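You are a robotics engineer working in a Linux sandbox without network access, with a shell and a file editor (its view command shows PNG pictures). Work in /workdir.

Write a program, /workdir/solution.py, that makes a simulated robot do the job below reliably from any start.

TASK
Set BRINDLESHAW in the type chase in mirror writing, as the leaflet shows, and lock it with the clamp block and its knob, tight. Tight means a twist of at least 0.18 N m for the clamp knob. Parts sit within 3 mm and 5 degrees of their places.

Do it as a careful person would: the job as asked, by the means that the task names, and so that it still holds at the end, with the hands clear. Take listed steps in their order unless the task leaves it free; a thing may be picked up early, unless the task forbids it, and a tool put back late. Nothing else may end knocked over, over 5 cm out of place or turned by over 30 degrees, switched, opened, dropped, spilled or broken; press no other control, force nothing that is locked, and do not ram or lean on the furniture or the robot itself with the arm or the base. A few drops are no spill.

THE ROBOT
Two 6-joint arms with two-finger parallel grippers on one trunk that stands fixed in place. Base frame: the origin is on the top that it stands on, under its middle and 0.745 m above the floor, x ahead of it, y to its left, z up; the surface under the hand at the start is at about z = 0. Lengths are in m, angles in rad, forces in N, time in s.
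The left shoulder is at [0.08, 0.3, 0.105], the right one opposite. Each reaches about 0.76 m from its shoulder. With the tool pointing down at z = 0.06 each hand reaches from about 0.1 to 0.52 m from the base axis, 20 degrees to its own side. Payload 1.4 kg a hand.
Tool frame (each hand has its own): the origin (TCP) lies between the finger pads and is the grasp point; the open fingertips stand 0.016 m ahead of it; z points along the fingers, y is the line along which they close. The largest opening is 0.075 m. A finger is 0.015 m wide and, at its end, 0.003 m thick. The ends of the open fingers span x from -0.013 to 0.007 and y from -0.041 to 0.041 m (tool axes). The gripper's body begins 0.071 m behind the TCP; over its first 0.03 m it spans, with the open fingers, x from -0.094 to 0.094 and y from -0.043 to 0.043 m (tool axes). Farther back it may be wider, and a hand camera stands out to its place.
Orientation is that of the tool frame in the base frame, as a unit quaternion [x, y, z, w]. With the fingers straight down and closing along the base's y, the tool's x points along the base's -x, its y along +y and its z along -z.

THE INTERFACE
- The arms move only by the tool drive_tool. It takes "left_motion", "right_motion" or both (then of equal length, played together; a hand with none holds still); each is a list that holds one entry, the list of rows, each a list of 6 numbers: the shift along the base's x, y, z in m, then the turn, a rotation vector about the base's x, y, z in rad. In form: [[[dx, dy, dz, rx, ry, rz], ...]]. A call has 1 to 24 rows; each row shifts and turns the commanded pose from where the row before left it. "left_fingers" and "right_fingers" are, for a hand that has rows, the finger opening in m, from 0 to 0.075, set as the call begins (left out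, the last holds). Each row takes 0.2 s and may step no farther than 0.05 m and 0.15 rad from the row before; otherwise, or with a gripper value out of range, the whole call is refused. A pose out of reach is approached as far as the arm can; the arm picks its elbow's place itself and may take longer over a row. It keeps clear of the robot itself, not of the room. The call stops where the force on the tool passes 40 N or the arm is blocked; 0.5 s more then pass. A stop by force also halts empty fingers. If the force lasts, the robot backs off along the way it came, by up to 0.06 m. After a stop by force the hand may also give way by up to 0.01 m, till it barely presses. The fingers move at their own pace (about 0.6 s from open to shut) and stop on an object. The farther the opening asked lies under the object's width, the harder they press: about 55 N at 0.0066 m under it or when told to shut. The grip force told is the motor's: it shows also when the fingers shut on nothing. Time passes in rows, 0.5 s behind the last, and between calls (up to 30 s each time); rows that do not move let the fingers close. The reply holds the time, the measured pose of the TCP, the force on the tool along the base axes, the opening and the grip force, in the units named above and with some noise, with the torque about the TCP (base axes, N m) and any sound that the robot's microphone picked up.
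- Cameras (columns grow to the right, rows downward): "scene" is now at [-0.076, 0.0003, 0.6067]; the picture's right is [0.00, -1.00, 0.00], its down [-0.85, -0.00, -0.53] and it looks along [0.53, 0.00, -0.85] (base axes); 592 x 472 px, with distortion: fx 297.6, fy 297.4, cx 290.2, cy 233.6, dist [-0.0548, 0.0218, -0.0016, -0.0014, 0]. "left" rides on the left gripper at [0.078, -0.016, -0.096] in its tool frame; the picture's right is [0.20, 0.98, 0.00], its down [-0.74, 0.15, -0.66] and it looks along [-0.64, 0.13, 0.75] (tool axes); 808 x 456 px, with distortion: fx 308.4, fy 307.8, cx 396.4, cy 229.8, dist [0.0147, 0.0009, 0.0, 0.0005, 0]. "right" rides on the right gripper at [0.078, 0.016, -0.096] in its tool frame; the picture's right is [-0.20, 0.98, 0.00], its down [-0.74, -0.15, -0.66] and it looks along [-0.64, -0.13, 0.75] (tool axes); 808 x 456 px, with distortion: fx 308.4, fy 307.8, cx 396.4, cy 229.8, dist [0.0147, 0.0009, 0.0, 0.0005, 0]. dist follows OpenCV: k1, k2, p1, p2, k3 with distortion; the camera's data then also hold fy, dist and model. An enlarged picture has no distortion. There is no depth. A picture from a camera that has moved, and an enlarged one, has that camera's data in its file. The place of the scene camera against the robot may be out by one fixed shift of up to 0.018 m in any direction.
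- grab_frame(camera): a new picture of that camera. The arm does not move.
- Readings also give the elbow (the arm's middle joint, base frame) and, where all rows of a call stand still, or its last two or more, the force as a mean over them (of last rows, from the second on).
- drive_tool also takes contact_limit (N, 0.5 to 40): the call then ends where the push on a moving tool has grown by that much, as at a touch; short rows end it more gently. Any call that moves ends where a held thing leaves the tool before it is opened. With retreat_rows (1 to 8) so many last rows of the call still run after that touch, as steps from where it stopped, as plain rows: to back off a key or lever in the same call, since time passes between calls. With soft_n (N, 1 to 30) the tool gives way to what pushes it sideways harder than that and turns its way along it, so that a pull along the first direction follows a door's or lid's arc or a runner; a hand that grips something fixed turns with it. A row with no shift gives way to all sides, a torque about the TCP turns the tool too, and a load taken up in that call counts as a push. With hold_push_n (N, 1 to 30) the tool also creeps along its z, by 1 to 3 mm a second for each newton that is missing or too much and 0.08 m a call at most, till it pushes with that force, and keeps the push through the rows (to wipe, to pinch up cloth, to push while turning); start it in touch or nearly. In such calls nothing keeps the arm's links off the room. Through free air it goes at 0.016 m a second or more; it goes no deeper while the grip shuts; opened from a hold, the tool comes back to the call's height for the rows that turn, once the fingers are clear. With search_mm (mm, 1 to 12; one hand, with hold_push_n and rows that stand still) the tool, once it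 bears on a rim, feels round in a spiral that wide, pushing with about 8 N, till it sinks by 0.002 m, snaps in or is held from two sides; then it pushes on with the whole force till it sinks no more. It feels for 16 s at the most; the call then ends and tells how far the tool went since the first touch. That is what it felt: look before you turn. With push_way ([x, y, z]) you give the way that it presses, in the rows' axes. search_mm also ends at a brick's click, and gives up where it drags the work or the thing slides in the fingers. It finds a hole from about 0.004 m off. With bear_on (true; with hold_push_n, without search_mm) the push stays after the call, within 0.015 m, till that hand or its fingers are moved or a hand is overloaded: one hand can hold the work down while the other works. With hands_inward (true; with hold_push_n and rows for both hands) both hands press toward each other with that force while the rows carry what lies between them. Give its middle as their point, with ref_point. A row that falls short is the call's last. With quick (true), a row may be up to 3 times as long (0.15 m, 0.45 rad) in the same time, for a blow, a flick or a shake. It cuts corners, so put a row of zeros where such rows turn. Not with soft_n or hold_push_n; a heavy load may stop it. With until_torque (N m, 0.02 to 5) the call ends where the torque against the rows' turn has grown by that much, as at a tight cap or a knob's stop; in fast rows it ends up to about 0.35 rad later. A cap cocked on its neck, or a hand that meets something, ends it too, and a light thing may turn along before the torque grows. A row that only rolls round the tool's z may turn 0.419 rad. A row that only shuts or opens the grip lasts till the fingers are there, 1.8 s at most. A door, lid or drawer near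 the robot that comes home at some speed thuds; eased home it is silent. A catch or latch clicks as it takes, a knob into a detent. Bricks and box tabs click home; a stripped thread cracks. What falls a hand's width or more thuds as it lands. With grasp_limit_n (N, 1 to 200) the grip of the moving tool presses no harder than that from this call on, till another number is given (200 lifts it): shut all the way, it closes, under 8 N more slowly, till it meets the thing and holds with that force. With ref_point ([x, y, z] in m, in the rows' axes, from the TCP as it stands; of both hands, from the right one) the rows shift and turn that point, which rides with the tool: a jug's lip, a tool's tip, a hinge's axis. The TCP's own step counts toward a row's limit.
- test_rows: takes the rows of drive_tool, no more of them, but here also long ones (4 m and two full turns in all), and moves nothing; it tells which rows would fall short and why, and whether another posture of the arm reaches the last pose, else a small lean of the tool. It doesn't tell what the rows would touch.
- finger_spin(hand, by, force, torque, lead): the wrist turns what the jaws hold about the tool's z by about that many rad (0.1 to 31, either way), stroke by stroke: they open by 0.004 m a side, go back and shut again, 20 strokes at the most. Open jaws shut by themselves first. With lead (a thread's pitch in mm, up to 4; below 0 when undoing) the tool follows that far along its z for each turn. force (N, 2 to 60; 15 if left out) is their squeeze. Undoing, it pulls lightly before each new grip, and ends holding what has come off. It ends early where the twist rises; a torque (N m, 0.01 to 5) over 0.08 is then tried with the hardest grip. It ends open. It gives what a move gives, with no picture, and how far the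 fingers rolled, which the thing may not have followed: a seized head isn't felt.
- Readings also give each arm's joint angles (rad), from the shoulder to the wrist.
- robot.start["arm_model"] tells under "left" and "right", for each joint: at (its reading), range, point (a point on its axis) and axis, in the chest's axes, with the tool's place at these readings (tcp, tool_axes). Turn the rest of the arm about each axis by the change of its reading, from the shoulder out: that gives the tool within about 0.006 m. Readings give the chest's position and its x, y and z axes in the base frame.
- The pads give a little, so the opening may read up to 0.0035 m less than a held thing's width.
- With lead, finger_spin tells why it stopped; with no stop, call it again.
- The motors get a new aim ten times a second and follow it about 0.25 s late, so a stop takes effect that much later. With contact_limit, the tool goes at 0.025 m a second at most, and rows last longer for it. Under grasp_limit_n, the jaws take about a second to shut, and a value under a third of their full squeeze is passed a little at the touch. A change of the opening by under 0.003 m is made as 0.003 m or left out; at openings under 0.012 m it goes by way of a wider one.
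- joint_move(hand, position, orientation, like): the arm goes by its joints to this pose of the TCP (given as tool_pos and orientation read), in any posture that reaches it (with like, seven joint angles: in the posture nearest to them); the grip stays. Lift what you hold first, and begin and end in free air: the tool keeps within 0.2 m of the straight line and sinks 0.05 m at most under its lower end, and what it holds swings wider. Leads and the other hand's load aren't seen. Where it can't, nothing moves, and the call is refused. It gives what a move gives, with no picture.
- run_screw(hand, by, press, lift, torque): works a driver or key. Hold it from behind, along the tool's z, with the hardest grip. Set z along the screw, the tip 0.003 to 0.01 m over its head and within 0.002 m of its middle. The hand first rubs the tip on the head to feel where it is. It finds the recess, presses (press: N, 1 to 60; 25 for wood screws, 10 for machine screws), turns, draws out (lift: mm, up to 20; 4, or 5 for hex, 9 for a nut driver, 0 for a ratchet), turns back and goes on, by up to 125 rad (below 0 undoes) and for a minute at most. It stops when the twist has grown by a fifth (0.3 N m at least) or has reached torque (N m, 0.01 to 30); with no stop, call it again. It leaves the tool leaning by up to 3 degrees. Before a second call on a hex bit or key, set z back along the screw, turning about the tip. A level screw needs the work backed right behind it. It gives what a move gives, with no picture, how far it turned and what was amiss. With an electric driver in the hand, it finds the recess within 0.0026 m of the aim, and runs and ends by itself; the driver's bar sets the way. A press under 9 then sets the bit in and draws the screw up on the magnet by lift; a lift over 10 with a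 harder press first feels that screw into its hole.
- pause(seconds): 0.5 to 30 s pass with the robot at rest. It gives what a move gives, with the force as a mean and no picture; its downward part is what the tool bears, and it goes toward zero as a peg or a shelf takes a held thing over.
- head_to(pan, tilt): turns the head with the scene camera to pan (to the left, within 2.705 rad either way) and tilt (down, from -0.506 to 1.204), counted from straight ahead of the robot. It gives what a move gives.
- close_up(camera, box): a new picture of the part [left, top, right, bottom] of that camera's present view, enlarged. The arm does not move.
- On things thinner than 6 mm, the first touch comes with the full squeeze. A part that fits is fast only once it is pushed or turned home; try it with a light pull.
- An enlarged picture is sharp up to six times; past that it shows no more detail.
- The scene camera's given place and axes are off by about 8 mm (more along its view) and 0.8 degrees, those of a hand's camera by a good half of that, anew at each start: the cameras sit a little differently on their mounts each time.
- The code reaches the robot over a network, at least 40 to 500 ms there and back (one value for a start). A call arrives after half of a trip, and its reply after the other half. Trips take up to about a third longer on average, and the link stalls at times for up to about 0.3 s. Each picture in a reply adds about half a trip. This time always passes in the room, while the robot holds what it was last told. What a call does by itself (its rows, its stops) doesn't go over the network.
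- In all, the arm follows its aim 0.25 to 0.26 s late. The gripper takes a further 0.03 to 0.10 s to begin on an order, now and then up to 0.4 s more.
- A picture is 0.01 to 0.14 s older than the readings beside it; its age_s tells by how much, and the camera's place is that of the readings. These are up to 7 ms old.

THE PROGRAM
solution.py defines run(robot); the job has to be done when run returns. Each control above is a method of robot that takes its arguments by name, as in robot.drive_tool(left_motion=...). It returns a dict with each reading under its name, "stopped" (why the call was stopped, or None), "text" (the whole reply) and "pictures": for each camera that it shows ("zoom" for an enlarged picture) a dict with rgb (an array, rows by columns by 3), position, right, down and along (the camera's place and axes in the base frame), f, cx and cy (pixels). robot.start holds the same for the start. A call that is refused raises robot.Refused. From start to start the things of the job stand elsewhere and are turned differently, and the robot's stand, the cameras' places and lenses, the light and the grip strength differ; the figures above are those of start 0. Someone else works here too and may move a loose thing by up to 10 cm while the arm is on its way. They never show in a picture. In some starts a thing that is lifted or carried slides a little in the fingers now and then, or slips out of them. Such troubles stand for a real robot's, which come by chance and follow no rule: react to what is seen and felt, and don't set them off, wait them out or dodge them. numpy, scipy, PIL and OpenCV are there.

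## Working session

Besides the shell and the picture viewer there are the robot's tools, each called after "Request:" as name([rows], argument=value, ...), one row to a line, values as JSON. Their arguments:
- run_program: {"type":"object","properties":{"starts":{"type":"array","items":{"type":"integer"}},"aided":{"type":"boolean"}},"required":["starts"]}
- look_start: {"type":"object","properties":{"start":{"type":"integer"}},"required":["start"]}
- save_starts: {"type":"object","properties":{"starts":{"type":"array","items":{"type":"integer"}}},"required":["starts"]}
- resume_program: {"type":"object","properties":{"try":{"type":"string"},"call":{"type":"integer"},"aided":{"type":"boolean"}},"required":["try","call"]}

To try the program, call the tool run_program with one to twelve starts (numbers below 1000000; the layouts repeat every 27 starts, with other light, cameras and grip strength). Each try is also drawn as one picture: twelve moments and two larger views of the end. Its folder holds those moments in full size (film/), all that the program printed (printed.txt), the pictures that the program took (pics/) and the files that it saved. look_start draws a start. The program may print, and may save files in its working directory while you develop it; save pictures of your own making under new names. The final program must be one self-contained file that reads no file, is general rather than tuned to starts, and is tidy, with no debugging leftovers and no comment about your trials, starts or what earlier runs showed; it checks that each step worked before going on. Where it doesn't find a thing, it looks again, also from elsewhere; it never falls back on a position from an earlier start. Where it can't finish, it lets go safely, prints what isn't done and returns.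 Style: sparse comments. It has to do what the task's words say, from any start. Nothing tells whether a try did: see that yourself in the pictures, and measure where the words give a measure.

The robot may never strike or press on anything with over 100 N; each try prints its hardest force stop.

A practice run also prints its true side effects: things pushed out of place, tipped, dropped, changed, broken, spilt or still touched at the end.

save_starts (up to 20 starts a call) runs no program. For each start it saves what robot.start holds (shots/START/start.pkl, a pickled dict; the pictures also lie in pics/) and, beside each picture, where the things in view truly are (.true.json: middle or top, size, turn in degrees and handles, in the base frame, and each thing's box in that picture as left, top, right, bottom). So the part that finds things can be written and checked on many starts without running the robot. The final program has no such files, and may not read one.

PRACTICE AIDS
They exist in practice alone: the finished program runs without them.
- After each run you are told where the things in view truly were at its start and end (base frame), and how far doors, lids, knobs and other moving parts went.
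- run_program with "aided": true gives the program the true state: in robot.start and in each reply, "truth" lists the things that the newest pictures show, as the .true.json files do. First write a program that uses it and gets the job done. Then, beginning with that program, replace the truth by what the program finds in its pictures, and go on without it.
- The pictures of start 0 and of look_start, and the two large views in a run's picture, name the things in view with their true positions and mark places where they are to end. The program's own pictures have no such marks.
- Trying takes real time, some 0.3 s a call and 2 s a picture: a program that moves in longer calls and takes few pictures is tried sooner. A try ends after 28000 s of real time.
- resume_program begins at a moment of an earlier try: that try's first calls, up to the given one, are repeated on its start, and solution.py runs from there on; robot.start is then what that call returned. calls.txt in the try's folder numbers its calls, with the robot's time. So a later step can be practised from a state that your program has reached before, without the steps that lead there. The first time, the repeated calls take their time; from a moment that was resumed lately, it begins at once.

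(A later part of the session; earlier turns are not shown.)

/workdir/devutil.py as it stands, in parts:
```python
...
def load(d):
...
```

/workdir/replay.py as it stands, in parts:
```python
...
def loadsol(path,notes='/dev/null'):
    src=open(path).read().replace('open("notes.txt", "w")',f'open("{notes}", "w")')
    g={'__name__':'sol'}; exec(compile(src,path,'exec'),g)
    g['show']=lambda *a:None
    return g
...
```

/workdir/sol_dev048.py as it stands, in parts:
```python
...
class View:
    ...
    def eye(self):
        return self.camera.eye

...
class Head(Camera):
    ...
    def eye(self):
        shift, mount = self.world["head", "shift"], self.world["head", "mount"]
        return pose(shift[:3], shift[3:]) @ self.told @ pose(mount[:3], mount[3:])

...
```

```bash
cd /workdir; head -5 /tmp/bash_jobs.1000/606927b52a24/stdout | cut -c1-150; export OMP_NUM_THREADS=1; time python3 an124.py 2>&1 | cut -c1-130 | head -76
```

```text
"""Sets BRINDLESHAW in the type chase and locks it with the clamp block and its knob.

Things are found by colour and then fitted by their edges. One belief holds their poses together with the errors of the
arms and the head, and every move is corrected by what the hand's camera sees.
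"""
044s220 l 51 [ 0.8  0.   0.4  1.3  2.4 -3.5] [ 7. -3.  0.] sd [0.3 0.2 1.1] rms 2.24 1.02
044s220 r 56 [ 0.3  0.2  1.3 -2.4  0.1 -0.5] [-3. -0.  4.] sd [0.4 0.3 1.1] rms 1.68 1.58
044s221 l 55 [ 0.1  0.4 -0.6 -3.3  0.7 -0. ] [-17.  -0.   2.] sd [0.3 0.2 0.9] rms 4.61 1.1
044s221 r 55 [-0.3  2.  -0.9 -4.5 -0.2  4.7] [-22.  -5.   5.] sd [0.9 0.4 1.2] rms 2.39 1.35
044s222 l 32 [-0.   1.3 -0.4  2.9  1.3 -0.2] [11. -2.  1.] sd [0.6 0.4 1.4] rms 2.23 1.52
044s222 r 43 [-0.3 -0.7  0.6  3.4 -0.4 -1.3] [16.  4. -4.] sd [0.3 0.3 1. ] rms 4.43 1.01
044s223 l 67 [-0.2 -0.1  0.4  0.5 -0.6 -1.4] [4. 0. 1.] sd [0.2 0.2 0.8] rms 1.64 1.16
044s223 r 45 [-0.4  1.2 -0.4 -0.6  1.2 -7. ] [-7.  7.  5.] sd [0.7 0.5 1.1] rms 1.64 0.97
044s225 r 96 [ 0.4 -0.5  0.5 -1.7  0.7 -5. ] [-5.  3.  0.] sd [0.2 0.2 0.8] rms 1.93 1.29
044s228 l 46 [ 0.5  0.3 -0.9  3.8  1.9  0.5] [12. -2. -4.] sd [0.2 0.3 1.1] rms 3.56 0.92
044s228 r 62 [ 0.4  1.6 -1.  -0.1  1.6 -1.1] [-5.  0.  2.] sd [0.7 0.4 1.1] rms 1.15 1.05
044s229 l 78 [-0.2  0.5 -0.4 -6.  -0.6 -1.9] [-28.   1.   4.] sd [0.2 0.2 0.9] rms 7.7 1.53
044s229 r 26 [-0.4  1.9 -0.5  0.3 -0.5  3.1] [-2. -7.  4.] sd [1.6 0.8 2.1] rms 1.42 1.16
044s231 l 35 [ 0.5 -0.1  0.4 -1.7  1.7  1. ] [-5. -1.  3.] sd [0.3 0.3 1.2] rms 1.63 1.04
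044s231 r 73 [ 0.7  0.7  0.3 -2.6  2.   3.6] [-9. -1.  5.] sd [0.3 0.3 0.9] rms 2.04 1.27
044s232 l 14 [-0.1  0.9 -1.4  6.4  1.2  2.1] [20. -0. -6.] sd [1.  0.7 2.3] rms 2.66 0.91
044s232 r 91 [ 0.2 -0.1  0.3  3.2  1.5 -0.3] [14.  3. -1.] sd [0.2 0.2 0.7] rms 4.38 1.23
044s239 l 36 [ 0.2  0.9  0.7 -3.3  0.7  3.4] [-10.   2.   8.] sd [0.4 0.3 1.3] rms 2.49 1.44
044s239 r 34 [-0.1  0.1 -0.4  0.5 -1.2  0.9] [ 1. -3. -1.] sd [0.3 0.3 1.1] rms 1.29 1.03
044s242 l 32 [-0.7  1.4 -1.  -2.9 -2.6  1.9] [-14.   5.   2.] sd [0.7 0.4 1.3] rms 2.45 1.2
044s242 r 80 [ 0.1  0.2  1.6  2.5  1.  -0.4] [17.  3.  3.] sd [0.2 0.2 0.8] rms 5.61 1.31
044s245 l 18 [-0.5  2.  -3.3  5.   1.1 -2.4] [ 4. -1. -3.] sd [1.2 0.7 2.4] rms 1.24 1.11
044s245 r 82 [ 0.2 -0.6  0.5 -1.6  1.4 -1.2] [-5.  3.  2.] sd [0.2 0.2 0.8] rms 2.0 1.31
045s229 l 54 [ 0.1  0.4 -1.2 -5.1 -0.1 -1.7] [-28.   2.   1.] sd [0.3 0.3 1.1] rms 7.56 1.31
045s229 r 44 [-0.8  1.9 -0.7  0.1 -0.4  3. ] [-6. -7.  4.] sd [1.3 0.6 1.5] rms 1.33 1.04
045s242 l 32 [-0.8  1.3 -0.8 -3.1 -2.5  1.7] [-15.   4.   2.] sd [0.7 0.4 1.5] rms 2.46 1.21
045s242 r 79 [ 0.2 -0.   1.5  2.7  1.  -0.4] [17.  4.  2.] sd [0.2 0.2 0.8] rms 5.51 1.24
045s243 l 62 [-0.  -0.  -0.6  3.7 -0.2 -0.5] [11.  1. -4.] sd [0.3 0.3 0.9] rms 2.19 0.84
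045s243 r 53 [ 0.3  0.7 -0.2  2.4  1.   1.1] [ 9. -1.  0.] sd [0.6 0.3 1.1] rms 1.65 1.13
045s244 l 47 [-0.3  0.6 -0.3 -1.4 -0.2 -0.2] [-8.  1.  4.] sd [0.5 0.3 1.2] rms 1.56 0.89
045s244 r 49 [ 0.4 -0.1 -0.2 -2.8  0.4  0.7] [-13.  -1.   1.] sd [0.6 0.4 1.1] rms 1.69 0.86
045s246 l 58 [-0.1  0.   1.   2.4 -0.3  1.2] [15.  1.  1.] sd [0.3 0.3 1. ] rms 3.27 1.27
045s246 r 57 [0.4 0.6 0.3 2.  0.1 0.5] [11. -3.  2.] sd [0.4 0.3 1. ] rms 2.11 1.11
045s247 l 36 [ 0.6 -0.  -0.1  1.6  2.2 -3.5] [ 7. -3. -1.] sd [0.4 0.3 1.3] rms 2.28 1.27
045s247 r 70 [ 0.4  0.5  1.2 -2.3  0.2 -0.5] [-3. -0.  6.] sd [0.4 0.3 1.1] rms 1.69 1.57
045s248 l 47 [ 0.2  0.3 -0.5 -3.5  0.8  0. ] [-17.   0.   2.] sd [0.3 0.3 1. ] rms 4.53 0.94
045s248 r 51 [-0.1  1.8 -0.5 -4.5 -0.1  5. ] [-20.  -4.   6.] sd [0.9 0.4 1.3] rms 2.37 1.53
045s249 l 43 [ 0.2  1.6  0.   2.7  1.5 -0.2] [13. -2.  4.] sd [0.6 0.4 1.2] rms 2.3 1.61
045s249 r 36 [-0.3 -0.6  0.4  3.6 -0.5 -1.2] [16.  3. -3.] sd [0.3 0.3 1.1] rms 4.32 1.47
045s250 l 51 [-0.2 -0.3 -0.1  1.1 -0.6 -1.5] [ 4.  0. -1.] sd [0.2 0.2 1. ] rms 1.71 1.25
045s250 r 45 [-0.4  1.4 -0.3 -1.   0.9 -7.2] [-7.  6.  6.] sd [0.7 0.5 1.2] rms 1.49 0.94
045s251 l 48 [ 0.7  0.6  0.2  1.8  2.6 -5. ] [ 9. -4.  1.] sd [0.4 0.3 1.2] rms 2.21 1.37
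045s251 r 71 [ 0.8 -0.6  0.5  2.   1.7  3. ] [10. -1. -2.] sd [0.3 0.3 0.9] rms 2.44 1.12
045s252 r 111 [ 0.5 -0.7  0.9 -2.1  0.8 -5.1] [-5.  3.  1.] sd [0.2 0.2 0.8] rms 1.68 1.12
045s254 l 56 [ 0.2  0.9 -0.7  0.9  2.2 -0.3] [ 0. -2.  3.] sd [0.7 0.3 1. ] rms 1.18 1.11
045s254 r 48 [ 0.9 -0.4  0.6 -3.6  2.3  0.5] [-13.   1.   4.] sd [0.2 0.2 1. ] rms 4.34 1.13
048s263 l 45 [-0.3  1.2 -1.2 -0.3 -0.7  2.5] [-6.  4.  2.] sd [0.6 0.4 1.1] rms 1.66 1.07
048s263 r 67 [ 0.3 -0.   0.2  2.6  0.3 -3.4] [11.  0.  0.] sd [0.4 0.3 0.9] rms 1.88 0.69
048s264 l 18 [-0.4  1.1 -1.  -1.8 -1.5  2.2] [-12.   5.   0.] sd [0.9 0.5 1.7] rms 2.58 1.14
048s264 r 63 [ 0.5 -0.6  0.9  2.1  1.3 -2.4] [12.  2.  0.] sd [0.2 0.3 0.8] rms 2.96 0.95
048s265 l 58 [ 0.   0.8 -0.2  0.3  0.7  3. ] [1. 1. 3.] sd [0.4 0.3 0.9] rms 0.92 0.86
048s265 r 56 [ 0.2 -0.3  0.5 -2.4  1.9 -2.5] [-8.  4.  3.] sd [0.4 0.4 0.9] rms 1.75 0.91
048s266 l 39 [ 0.2  1.1  0.8 -3.6  0.8  3.4] [-10.   3.   9.] sd [0.4 0.3 1.3] rms 2.46 1.43
048s266 r 31 [-0.2  0.1 -0.5  0.6 -1.3  0.8] [ 1. -3. -1.] sd [0.3 0.3 1.1] rms 1.13 0.89
048s267 l 13 [ 1.3  0.4 -1.5 -5.4  2.5  0. ] [-29.   4.   1.] sd [0.7 0.6 2.7] rms 6.43 1.43
048s267 r 35 [ 0.3 -0.3 -0.1  3.8  0.5 -2.3] [15.  2. -5.] sd [0.4 0.4 1.2] rms 3.05 0.88
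048s268 l 46 [-0.3  0.3  0.7 -2.1 -1.8  0.7] [-5.  3.  4.] sd [0.5 0.5 1.2] rms 1.36 1.0
048s268 r 56 [ 0.6  0.6  0.8 -0.   1.9  0.2] [4. 2. 4.] sd [0.2 0.2 1.1] rms 1.87 1.33
048s269 l 24 [-0.8  1.3 -0.5 -3.2 -2.4  1.8] [-14.   4.   4.] sd [0.8 0.5 1.7] rms 2.23 1.19
048s269 r 84 [ 0.2 -0.2  1.5  2.8  0.9 -0.6] [17.  4.  2.] sd [0.2 0.2 0.8] rms 5.74 1.29
048s270 l 44 [-0.1 -0.1 -0.4  3.4 -0.3 -0.6] [11.  2. -3.] sd [0.4 0.4 1.1] rms 2.23 1.0
048s270 r 64 [0.4 0.5 0.  2.3 0.9 0.9] [ 9. -1.  1.] sd [0.5 0.3 1.1] rms 1.73 1.17
048s271 l 54 [-0.1  0.6 -0.5 -1.2 -0.   0.2] [-8.  2.  3.] sd [0.5 0.3 1.1] rms 1.57 0.9
048s271 r 48 [ 0.3 -0.2 -0.1 -3.   0.3  0.6] [-12.  -1.   2.] sd [0.5 0.3 1.1] rms 1.89 0.82
048s272 l 19 [-0.3  1.8 -2.2  4.3  1.3 -2.4] [ 6. -1. -1.] sd [1.1 0.7 2.2] rms 1.16 0.91
048s272 r 82 [ 0.2 -0.5  0.2 -1.3  1.3 -1.3] [-5.  3.  1.] sd [0.2 0.2 0.8] rms 2.02 1.33
048s273 l 55 [-0.2  0.1  0.9  2.5 -0.4  1. ] [15.  1.  1.] sd [0.3 0.3 1. ] rms 3.38 1.2
048s273 r 61 [0.5 0.4 0.6 1.8 0.3 0.5] [11. -3.  2.] sd [0.4 0.3 1. ] rms 2.16 1.19
048s288 l 27 [-0.3  1.  -0.3  1.1 -0.9  0.3] [3. 3. 2.] sd [0.9 0.5 1.3] rms 1.08 0.87
048s288 r 60 [ 0.2  0.5  0.4 -0.1  0.9  1.8] [ 4. -0.  3.] sd [0.2 0.2 1. ] rms 2.05 1.71
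real	2m41.588s
user	2m40.745s
sys	0m0.078s
```

```bash
cd /workdir; cat > an125.py <<'EOF'
from replay import *
from scipy.optimize import least_squares
np.set_printoptions(suppress=True,linewidth=200,precision=2)
g=loadsol('sol_dev048.py'); R=pickle.load(open('basefits.pkl','rb'))
X=[];Y=[];H=[];seen=set()
for (d,h),(x,sd,n) in R.items():
    k=(int(d.split('start')[1])%27,h)
    if k in seen or n<25: continue
    seen.add(k); s=g['SIDE'][h]
    X.append(np.degrees(x[:6])); Y.append(x[6:]*1e3*(1,s,1)); H.append(h)
X=np.array(X);Y=np.array(Y); print(len(X))
print('mean',X.mean(0),'sd',X.std(0)); print('shift mean',Y.mean(0),'sd',Y.std(0))
print(np.corrcoef(X.T))
A=np.column_stack([X,np.ones(len(X))]); c=np.linalg.lstsq(A,Y,rcond=None)[0]
print(c.T,'res',(Y-A@c).std(0))
def J(q):
    f=lambda q:g['forward']('left',q)[:3,3]
    return np.array([(f(q+np.radians(1)*e/2)-f(q-np.radians(1)*e/2))*1e3 for e in np.eye(6)]).T
q0=np.array([0,0.443,1.325,1.386,1.564,0]); print(-J(q0),'res mean',(Y+X@J(q0).T).mean(0),'sd',(Y+X@J(q0).T).std(0))
def full(q): return np.array([(g['forward']('left',q+np.radians(x))-g['forward']('left',q))[:3,3]*1e3 for x in X])
def res(p): 
    r=Y+full(p); return (r-r.mean(0)).ravel()
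r=least_squares(res,q0); print(r.x,g['forward']('left',r.x),'mean',(Y+full(r.x)).mean(0),'sd',(Y+full(r.x)).std(0))
for h in g['SIDE']:
    m=np.array(H)==h; print(h,X[m].mean(0),Y[m].mean(0),(Y+full(q0))[m].mean(0))
EOF
python3 an125.py
```

```text
41
mean [ 0.1597  0.3988  0.065   0.0064  0.6288 -0.1513] sd [0.3887 0.6895 0.6534 2.5061 1.1907 2.4393]
shift mean [ 0.2636 -0.1477  1.7212] sd [10.9988  2.8781  2.7322]
[[ 1.     -0.4702  0.3978  0.1464  0.8067 -0.1452]
 [-0.4702  1.     -0.5934 -0.2201 -0.2161  0.3639]
 [ 0.3978 -0.5934  1.      0.0804  0.2147 -0.1546]
 [ 0.1464 -0.2201  0.0804  1.      0.1603 -0.203 ]
 [ 0.8067 -0.2161  0.2147  0.1603  1.     -0.256 ]
 [-0.1452  0.3639 -0.1546 -0.203  -0.256   1.    ]]
[[ 1.9721  0.6663  4.785   4.164  -0.5647  0.0866 -0.2867]
 [ 4.5499  1.4101 -0.6162 -0.0472 -2.2209  0.5307  0.0806]
 [-1.3164  2.8077  2.6232 -0.6733  0.5615  0.012   0.2942]] res [0.7151 0.8586 0.8012]
[[ 0.0197 -0.1698  3.9931  4.1823  0.0002 -0.0001]
 [ 5.9008 -0.     -0.     -0.     -2.9024  0.7697]
 [-0.      5.5517  3.5767 -0.8216  0.0197 -0.0052]] res mean [ 0.0415  0.8516 -0.7334] sd [1.0103 1.6621 1.8504]
[ 0.0287  0.0614  1.9318  1.1372  1.4194 -0.1897] [[-0.9759  0.218   0.0068  0.3031]
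 [ 0.2145  0.965  -0.151   0.2762]
 [-0.0395 -0.1459 -0.9885  0.0828]
 [ 0.      0.      0.      1.    ]] mean [-0.1596  1.1346 -0.0009] sd [0.7921 1.5829 1.0067]
left [ 0.0338  0.5634 -0.157  -0.1257  0.3507  0.0814] [-1.1573  0.5153  1.8379] [ 0.1641  1.3009 -0.5389]
right [ 0.2583  0.27    0.2387  0.1099  0.8465 -0.3334] [ 1.3756 -0.6666  1.6298] [ 0.0713  0.5316 -0.4129]
```

```bash
cd /workdir && ls src && wc -l src/*.py && cat src/kin.py && cat src/world.py
```

```text
devlog.py
droptest.py
droptest2.py
droptest3.py
e1.py
e10.py
e11.py
e12.py
e13.py
e14.py
e15.py
e16.py
e17.py
e18.py
e2.py
e3.py
e4.py
e5.py
e6.py
e7.py
e8.py
e9.py
exparm.py
find.py
job.py
kin.py
models.py
parts.py
plan.py
sight.py
solids.py
track.py
view.py
world.py
   125 src/devlog.py
    28 src/droptest.py
    20 src/droptest2.py
    21 src/droptest3.py
    21 src/e1.py
    24 src/e10.py
    52 src/e11.py
    29 src/e12.py
    40 src/e13.py
    52 src/e14.py
    29 src/e15.py
    36 src/e16.py
    65 src/e17.py
    13 src/e18.py
    61 src/e2.py
    29 src/e3.py
    32 src/e4.py
   182 src/e5.py
    34 src/e6.py
    48 src/e7.py
    34 src/e8.py
    52 src/e9.py
    60 src/exparm.py
   143 src/find.py
   576 src/job.py
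    81 src/kin.py
   300 src/models.py
     2 src/parts.py
   299 src/plan.py
   350 src/sight.py
    84 src/solids.py
   142 src/track.py
    56 src/view.py
   328 src/world.py
  3448 total
"""Sets BRINDLESHAW in the type chase and locks it with the clamp block and its knob.

Things are found by colour and then fitted by their edges. One belief holds their poses together with the errors of the
arms and the head, and every move is corrected by what the hand's camera sees.
"""
import math
from collections import Counter, namedtuple
from contextlib import suppress
from copy import copy
from functools import lru_cache
from itertools import islice, permutations, takewhile

import cv2
import numpy as np
from numpy.lib.stride_tricks import sliding_window_view
from scipy.ndimage import gaussian_filter1d, maximum_filter1d
from scipy.spatial.transform import Rotation

MM = 0.001
SIDE = {"left": 1.0, "right": -1.0}
SHOULDER_R, SHOULDER_Z = 0.02, 0.105
UPPER, FORE, FORE_BEND, WRIST = 0.264, 0.25224, 0.2402, 0.0739
TCP_X, TCP_Z = 0.0441, 0.1663
Q_LOW = np.array([-2.583, -1.535, 0.26, -1.535, 0.035, -2.059])
Q_HIGH = np.array([3.019, 2.059, 3.054, 1.535, 3.106, 2.059])


def rot(v):
    return cv2.Rodrigues(np.asarray(v, float))[0]


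def rotvec(m):
    return Rotation.from_matrix(m[:3, :3]).as_rotvec()


def pose(p=(0, 0, 0), r=(0, 0, 0)):
    t = np.eye(4)
    t[:3, :3] = r if np.ndim(r) == 2 else rot(r)
    t[:3, 3] = p
    return t


def inv(t):
    return pose(-t[:3, :3].T @ t[:3, 3], t[:3, :3].T)


def apply(t, p):
    return np.asarray(p, float) @ t[:3, :3].T + t[:3, 3]


def chain(hand, q):
    s = SIDE[hand]
    base = pose((0.06, 0.3 * s, SHOULDER_Z), (0, 0, -s * q[0]))
    upper = base @ pose((SHOULDER_R, 0, 0), (0, q[1], 0))
    fore = upper @ pose((0, 0, UPPER), (0, q[2], 0))
    wrist = fore @ pose((-FORE * math.sin(FORE_BEND), 0, FORE * math.cos(FORE_BEND)), (0, q[3], 0))
    swing = wrist @ pose((0, 0, WRIST), (-s * (q[4] - math.pi / 2), 0, 0))
    roll = swing @ pose(r=(0, 0, -s * q[5]))
    return base, upper, fore, wrist, swing, roll, roll @ pose((TCP_X, 0, TCP_Z))


def forward(hand, q):
    return chain(hand, q)[-1]


def inverse(hand, t):
    """The joints for a tool pose; the arm is stretched out if the pose is beyond its reach."""
    s = SIDE[hand]
    w = apply(t, (-TCP_X, 0, -TCP_Z)) - (0.06, 0.3 * s, SHOULDER_Z)
    heading = math.atan2(w[1], w[0])
    m = rot((0, 0, -heading)) @ t[:3, :3]
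    pitch = math.atan2(m[0, 2], m[2, 2]) % (2 * math.pi)
    swing = -math.asin(np.clip(m[1, 2], -1, 1))
    roll = math.atan2(m[1, 0], m[1, 1])
    r = math.hypot(w[0], w[1]) - SHOULDER_R - WRIST * math.sin(pitch)
    z = w[2] - WRIST * math.cos(pitch)
    c = np.clip((r * r + z * z - UPPER ** 2 - FORE ** 2) / (2 * UPPER * FORE), -1, 1)
    bend = math.acos(c)
    lift = math.atan2(r, z) - math.atan2(FORE * math.sin(bend), UPPER + FORE * c)
    elbow = bend + FORE_BEND
    return np.array([-s * heading, lift, elbow, pitch - lift - elbow, math.pi / 2 - s * swing, -s * roll])


class Trouble(Exception):
    pass


class NotFound(Trouble):
    pass


class Stopped(Trouble):
    pass


def standing(shift, turn):
    return np.array([shift, shift, 0.3 * MM, 0.004, 0.004, turn])


def lift(z):
    return pose((0, 0, z))


def yaw_of(t):
    return math.atan2(t[1, 0], t[0, 0])


class World:
    """One Gaussian belief over the errors of the arms and the head and the poses of the things."""
    NOISE = np.diag([0.25 * MM] * 3 + [0.003] * 3) ** 2

    def __init__(self):
        self.value, self.slot, self.cov = {}, {}, np.zeros((0, 0))

    def __getitem__(self, name):
        return self.value[name]

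    def __contains__(self, name):
        return name in self.value

    def things(self):
        return {name: t for name, t in self.value.items() if isinstance(name, str)}

    def put(self, name, value, spread):
        if name not in self.slot:
            self.slot[name] = slice(len(self.cov), len(self.cov) + 6)
            self.cov = np.pad(self.cov, (0, 6))
        s = self.slot[name]
        self.cov[s], self.cov[:, s] = 0, 0
        self.cov[s, s] = np.diag(spread) ** 2
        self.value[name] = value

    def loosen(self, name, spread, keep=1.0):
        s = self.slot[name]
        self.cov[s] *= keep
        self.cov[:, s] *= keep
        self.cov[s, s] += np.diag(spread) ** 2

    def forget(self, name):
        self.value.pop(name, None)

    def seen_from(self, camera, t, name=None):
        """How the pose in which a camera sees a thing at t depends on the belief, and its covariance."""
        h = np.zeros((6, len(self.cov)))
        if name:
            h[:, self.slot[name]] = np.eye(6)
        for key, (speeds, spins) in camera.errors(t[:3, 3]).items():
            h[:, self.slot[key]] = -np.hstack([speeds @ t[:3, :3], spins @ t[:3, :3]]).T
        return h, h @ self.cov @ h.T + self.NOISE

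    def tie(self, name, arm):
        """Lets a thing that an arm has put down share that arm's errors."""
        s, h = self.slot[name], -np.diag([1, 1, 0, 0, 0, 1]) @ self.seen_from(arm, self[name])[0]
        h[:, s] = np.eye(6)
        self.cov[s] = h @ self.cov
        self.cov[:, s] = self.cov @ h.T

    def surprise(self, camera, name, fit):
        _, s = self.seen_from(camera, self[name], name)
        d = difference(self[name], fit.pose, np.zeros(3))
        return d @ np.linalg.solve(np.eye(6) + fit.info @ s, fit.info @ d)

    def observe(self, camera, name, fit):
        h, s = self.seen_from(camera, self[name], name)
        after = np.linalg.inv(np.linalg.inv(s) + fit.info)
        gain = self.cov @ h.T @ np.linalg.inv(s)
        step = gain @ after @ (fit.info @ difference(self[name], fit.pose, np.zeros(3)) + fit.pull)
        self.cov -= gain @ (s - after) @ gain.T
        for key, value in self.value.items():
            part = step[self.slot[key]]
            self.value[key] = value + part if value.ndim == 1 else shifted(value, part, np.zeros(3))
            if value.ndim == 1:
                self.loosen(key, 0.1 * np.abs(part))


class Camera:
    def __init__(self, robot, world, name):
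        self.robot, self.world, self.name = robot, world, name
        self.whole = View(robot.start["pictures"][name], self)

    def picture(self, at=None, size=0.0):
        """The whole picture, or a close-up that reaches at least size around a point of the room."""
        if at is None:
            return self.robot.grab_frame(camera=self.name)["pictures"][self.name]
        v = self.whole
        depth = max(apply(inv(self.eye), at)[2], 0.05)
        half = np.clip(size * v.f[0] / depth, v.h / 12, v.h / 2 - 1) * np.array([v.w / v.h, 1])
        middle = np.clip(v.project(at), half, (v.w, v.h) - half)
        box = [int(side) for side in np.r_[middle - half, middle + half]]
        return self.robot.close_up(camera=self.name, box=box)["pictures"]["zoom"]


class Head(Camera):
    def __init__(self, robot, world):
        super().__init__(robot, world, "scene")
        self.told = None
        world.put(("head", "shift"), np.zeros(6), [0.008] * 3 + [0.002] * 3)
        world.put(("head", "mount"), np.zeros(6), [0.006, 0.006, 0.012, 0.014, 0.014, 0.014])

    @property
    def eye(self):
        shift, mount = self.world["head", "shift"], self.world["head", "mount"]
        return pose(shift[:3], shift[3:]) @ self.told @ pose(mount[:3], mount[3:])

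    def errors(self, point):
        def free(t):
            axes = t[:3, :3].T
            return np.vstack([axes, np.cross(axes, point - t[:3, 3])]), np.vstack([0 * axes, axes])
        return {("head", "shift"): free(np.eye(4)), ("head", "mount"): free(self.eye)}

    def turn(self, pan):
        self.robot.head_to(pan=pan, tilt=1.05)
        self.robot.pause(seconds=0.5)
        self.world.loosen(("head", "mount"), [0.001] * 3 + [0.003] * 3)

    def view(self, at=None, size=0.0):
        pic = self.picture(at, size)
        u, _, v = np.linalg.svd(np.column_stack([pic["right"], pic["down"], pic["along"]]))
        self.told = pose(pic["position"], u @ v)
        return View(pic, self)


class Arm(Camera):
    """Moves one arm through joint space, allowing for the offsets and the friction of its joints."""
    OFFSET = np.radians([[-0.5, 0.5, 0.5, 2.0, 1.0, 0.0], [1.2, 1.0, 1.2, 2.0, 2.0, 3.0]])
    PLAY = np.array([0.003, 0.002, 0.0025, 0.004, 0.004, 0.004])
    BAND = np.array([0.0046, 0.0092, 0.009, 0.007, 0.0068, 0.0077])

    def __init__(self, robot, world, hand):
        super().__init__(robot, world, hand)
        world.put((hand, "offset"), *self.OFFSET.copy())
        world.put((hand, "play"), np.zeros(6), self.PLAY)
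        self.q = np.delete(robot.start[hand + "_joint angles"], 2)
        self.read(robot.start)
        self.anchor(self.q, False)
        self.band, self.sag = self.BAND.copy(), np.zeros(6)
        self.lens, self.calibrated = nominal_lens(hand), False
        self.holds, self.in_hand, self.other, self.limits = None, None, None, []

    def read(self, reply):
        h = self.name
        q = inverse(h, pose(reply[h + "_tool_pos"], Rotation.from_quat(reply[h + "_orientation"]).as_matrix()))
        told = np.delete(reply[h + "_joint angles"], 2)
        if np.abs(q - told).max() > 0.02:
            q = told
        moved = np.linalg.norm(q - self.q)
        keep = 0.92 * math.exp(-moved)
        self.world.value[h, "play"] *= keep
        self.world.loosen((h, "play"), self.PLAY * math.sqrt(1 - keep ** 2), keep)
        self.world.loosen((h, "offset"), self.PLAY * 0.2 * math.sqrt(moved))
        self.q, self.opening, self.squeeze = q, reply[h + "_gripper_width"], reply[h + "_grip_force"]
        self.twist = reply[h + "_ft_torque"][2]

    @property
    def error(self):
        return self.world[self.name, "offset"] + self.world[self.name, "play"]

    @property
    def tool(self):
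        return forward(self.name, self.q + self.error)

    @property
    def eye(self):
        return self.tool @ self.lens

    def errors(self, point):
        s, frames = SIDE[self.name], chain(self.name, self.q + self.error)[:6]
        local = ((0, 0, -s), (0, 1, 0), (0, 1, 0), (0, 1, 0), (-s, 0, 0), (0, 0, -s))
        axes = np.array([f[:3, :3] @ axis for f, axis in zip(frames, local)])
        moves = np.cross(axes, point - np.array([f[:3, 3] for f in frames])), axes
        return {(self.name, "offset"): moves, (self.name, "play"): moves}

    def solids(self, q=None, opening=None):
        q = self.q if q is None else q
        return arm_solids(self.name, q + self.error, round(self.opening if opening is None else opening, 3))

    def leeway(self, q, opening):
        """The room to the robot's body, less around the postures at which the robot would not go on."""
        return (room_to_body(self.name, q, round(opening, 3))
                - sum(0.005 * math.exp(-4 * np.sum((q - at) ** 2)) for at in self.limits))

    def joints(self, t):
        return inverse(self.name, t) - self.error

    def anchor(self, aim, known):
        self.aim, self.commanded, self.aim_known = aim.copy(), forward(self.name, aim), known

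    def row_to(self, q):
        t, before = forward(self.name, q), self.commanded
        return np.r_[t[:3, 3] - before[:3, 3], rotvec(t[:3, :3] @ before[:3, :3].T)]

    def rows(self, aims):
        """The rows to a series of joint aims. Rows count to four decimals, so each makes up for what the last lost."""
        for aim in np.clip(aims, Q_LOW + 0.015, Q_HIGH - 0.015):
            n = int(max(np.linalg.norm(self.row_to(aim).reshape(2, 3), axis=1) / (0.035, 0.13))) + 1
            for self.aim in np.linspace(self.aim, aim, n + 1)[1:]:
                row = self.row_to(self.aim).round(4)
                self.commanded = pose(self.commanded[:3, 3] + row[:3], rot(row[3:]) @ self.commanded[:3, :3])
                yield row.tolist()

    def drive(self, aims, fingers=None, **options):
        """Plays joint aims, and tells why it stopped, if it did."""
        if fingers is not None:
            options[self.name + "_fingers"] = float(fingers)
        rows = self.rows(aims)
        while motion := list(islice(rows, 24)):
            try:
                reply = self.robot.drive_tool(**{self.name + "_motion": [motion]}, **options)
                self.read(reply)
                stop = reply["stopped"]
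                if any("out of reach" in key for key in reply):
                    stop = "out of reach"
                    self.limits.append(self.q)
                    note("LIMIT", self.q * 1e3, room_to_body(self.name, self.q, self.opening))
            except self.robot.Refused as refusal:
                stop = f"refused: {refusal}"
            if not stop and np.abs(self.aim - self.q).max() > 0.12:
                stop = "the arm did not follow"
            if stop:
                note("STOPPED", stop, (self.aim - self.q) * 1e3)
                for arm in (self, self.other):
                    arm.anchor(arm.q, False)
                return stop
        return None

    def reset_aim(self):
        """Rows are relative; in free air this ties them to a known pose again."""
        if not self.aim_known:
            aim = np.clip(self.q, Q_LOW + 0.03, Q_HIGH - 0.03)
            t = forward(self.name, aim)
            with suppress(self.robot.Refused):
                self.read(self.robot.joint_move(
                    hand=self.name, position=t[:3, 3].tolist(), like=np.insert(aim, 2, 0).tolist(),
                    orientation=Rotation.from_matrix(t[:3, :3]).as_quat().tolist()))
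                self.anchor(aim, True)
            note("reset aim", self.aim_known, (self.q - aim) * 1e3)

    def move(self, aims, **options):
        stop = self.drive(aims, **options)
        if stop:
            raise Stopped(stop)

    def lead(self, way):
        return self.sag + np.sign(way) * self.band

    def straight(self, t, pace=0.005):
        """Joint aims for a straight way from where the tool is to t, each leading its joint by the friction."""
        here = self.tool
        turn = rotvec(t[:3, :3] @ here[:3, :3].T)
        n = int(max(np.linalg.norm(t[:3, 3] - here[:3, 3]) / pace, np.linalg.norm(turn) / (8 * pace))) + 1
        qs = [self.joints(pose(here[:3, 3] + s * (t[:3, 3] - here[:3, 3]), rot(s * turn) @ here[:3, :3]))
              for s in np.arange(1, n + 1) / n]
        way = (qs[-1] - self.q) * (np.abs(qs[-1] - self.q) > 0.003)
        return [q + self.lead(way) for q in qs + qs[-1:]]

    def along(self, poses):
        """Joint aims through a series of tool poses."""
        qs = np.array([self.joints(t) for t in poses])
        ways = np.gradient(qs, axis=0)
        aims = qs + self.sag + self.band * np.tanh(ways / 0.002)
        return [*aims, aims[-1]]

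    def line(self, t, pace=0.005, **options):
        self.move(self.straight(t, pace), **options)

    def settle(self, t, tolerance=0.6 * MM, tries=4):
        """Brings the tool down to rest at t, each joint always arriving from the same side."""
        goal = self.joints(t)
        way = goal - self.joints(lift(0.012) @ t)
        way[[0, 4, 5]] = 0.02, 0.03, 0.03
        way = np.sign(way) * np.maximum(np.abs(way), 0.02)
        for _ in range(tries):
            goal = self.joints(t)
            back = goal - way + self.lead(-way)
            self.move([back, back] + [goal - s * way + self.lead(way) for s in (0.75, 0.5, 0.25, 0, 0)])
            late = np.clip(goal - self.q, -0.008, 0.008)
            self.sag = np.clip(self.sag + 0.3 * late, -0.02, 0.02)
            self.band = np.clip(self.band + 0.1 * np.sign(way) * late, 0.5 * self.BAND, 1.6 * self.BAND)
            miss = (self.tool - t)[:3, 3]
            note("settle", miss * 1e3, late * 1e3)
            if np.linalg.norm(miss[:2]) < tolerance:
                break

    def dip(self, depth):
        """Lowers the tool onto something. Far out, only the shoulder moves; other joints would drag it aside."""
        reach = np.linalg.norm(self.tool[:2, 3] - chain(self.name, self.q)[1][:2, 3])
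        aims = np.tile(self.aim, (4, 1))
        aims[:, 1] = self.q[1] + self.lead(1)[1] + np.array([1, 2, 3, 3]) / 3 * depth / reach
        self.drive(aims if reach > 0.3 else self.straight(lift(-depth) @ self.tool, 0.003))

    def relax(self):
        self.drive([self.q + self.sag] * 2)

    def grip(self, opening, rows=4, **options):
        return self.drive([self.aim] * rows, fingers=opening, **options)

    def view(self, at=None, size=0.0):
        view = View(self.picture(at, size), self)
        view.hidden = finger_mask(view, self.tool, self.opening)
        return view

    def calibrate(self):
        """Finds where the camera sits on the hand from the fingertips in its picture."""
        view = View(self.picture(apply(self.tool, (0, 0, 0.008)), 0.033), self)
        cov = np.diag([0.005] * 3 + [0.012] * 3) ** 2
        fit = track([view], lambda eye: finger_edges(self.opening), self.tool, cov, self.lens[:3, 3], 70)
        note("lens", fit.support, difference(self.tool, fit.pose, np.zeros(3)) * U)
        if fit.support > 0.7:
            self.lens, self.calibrated = inv(fit.pose) @ self.eye, True
```

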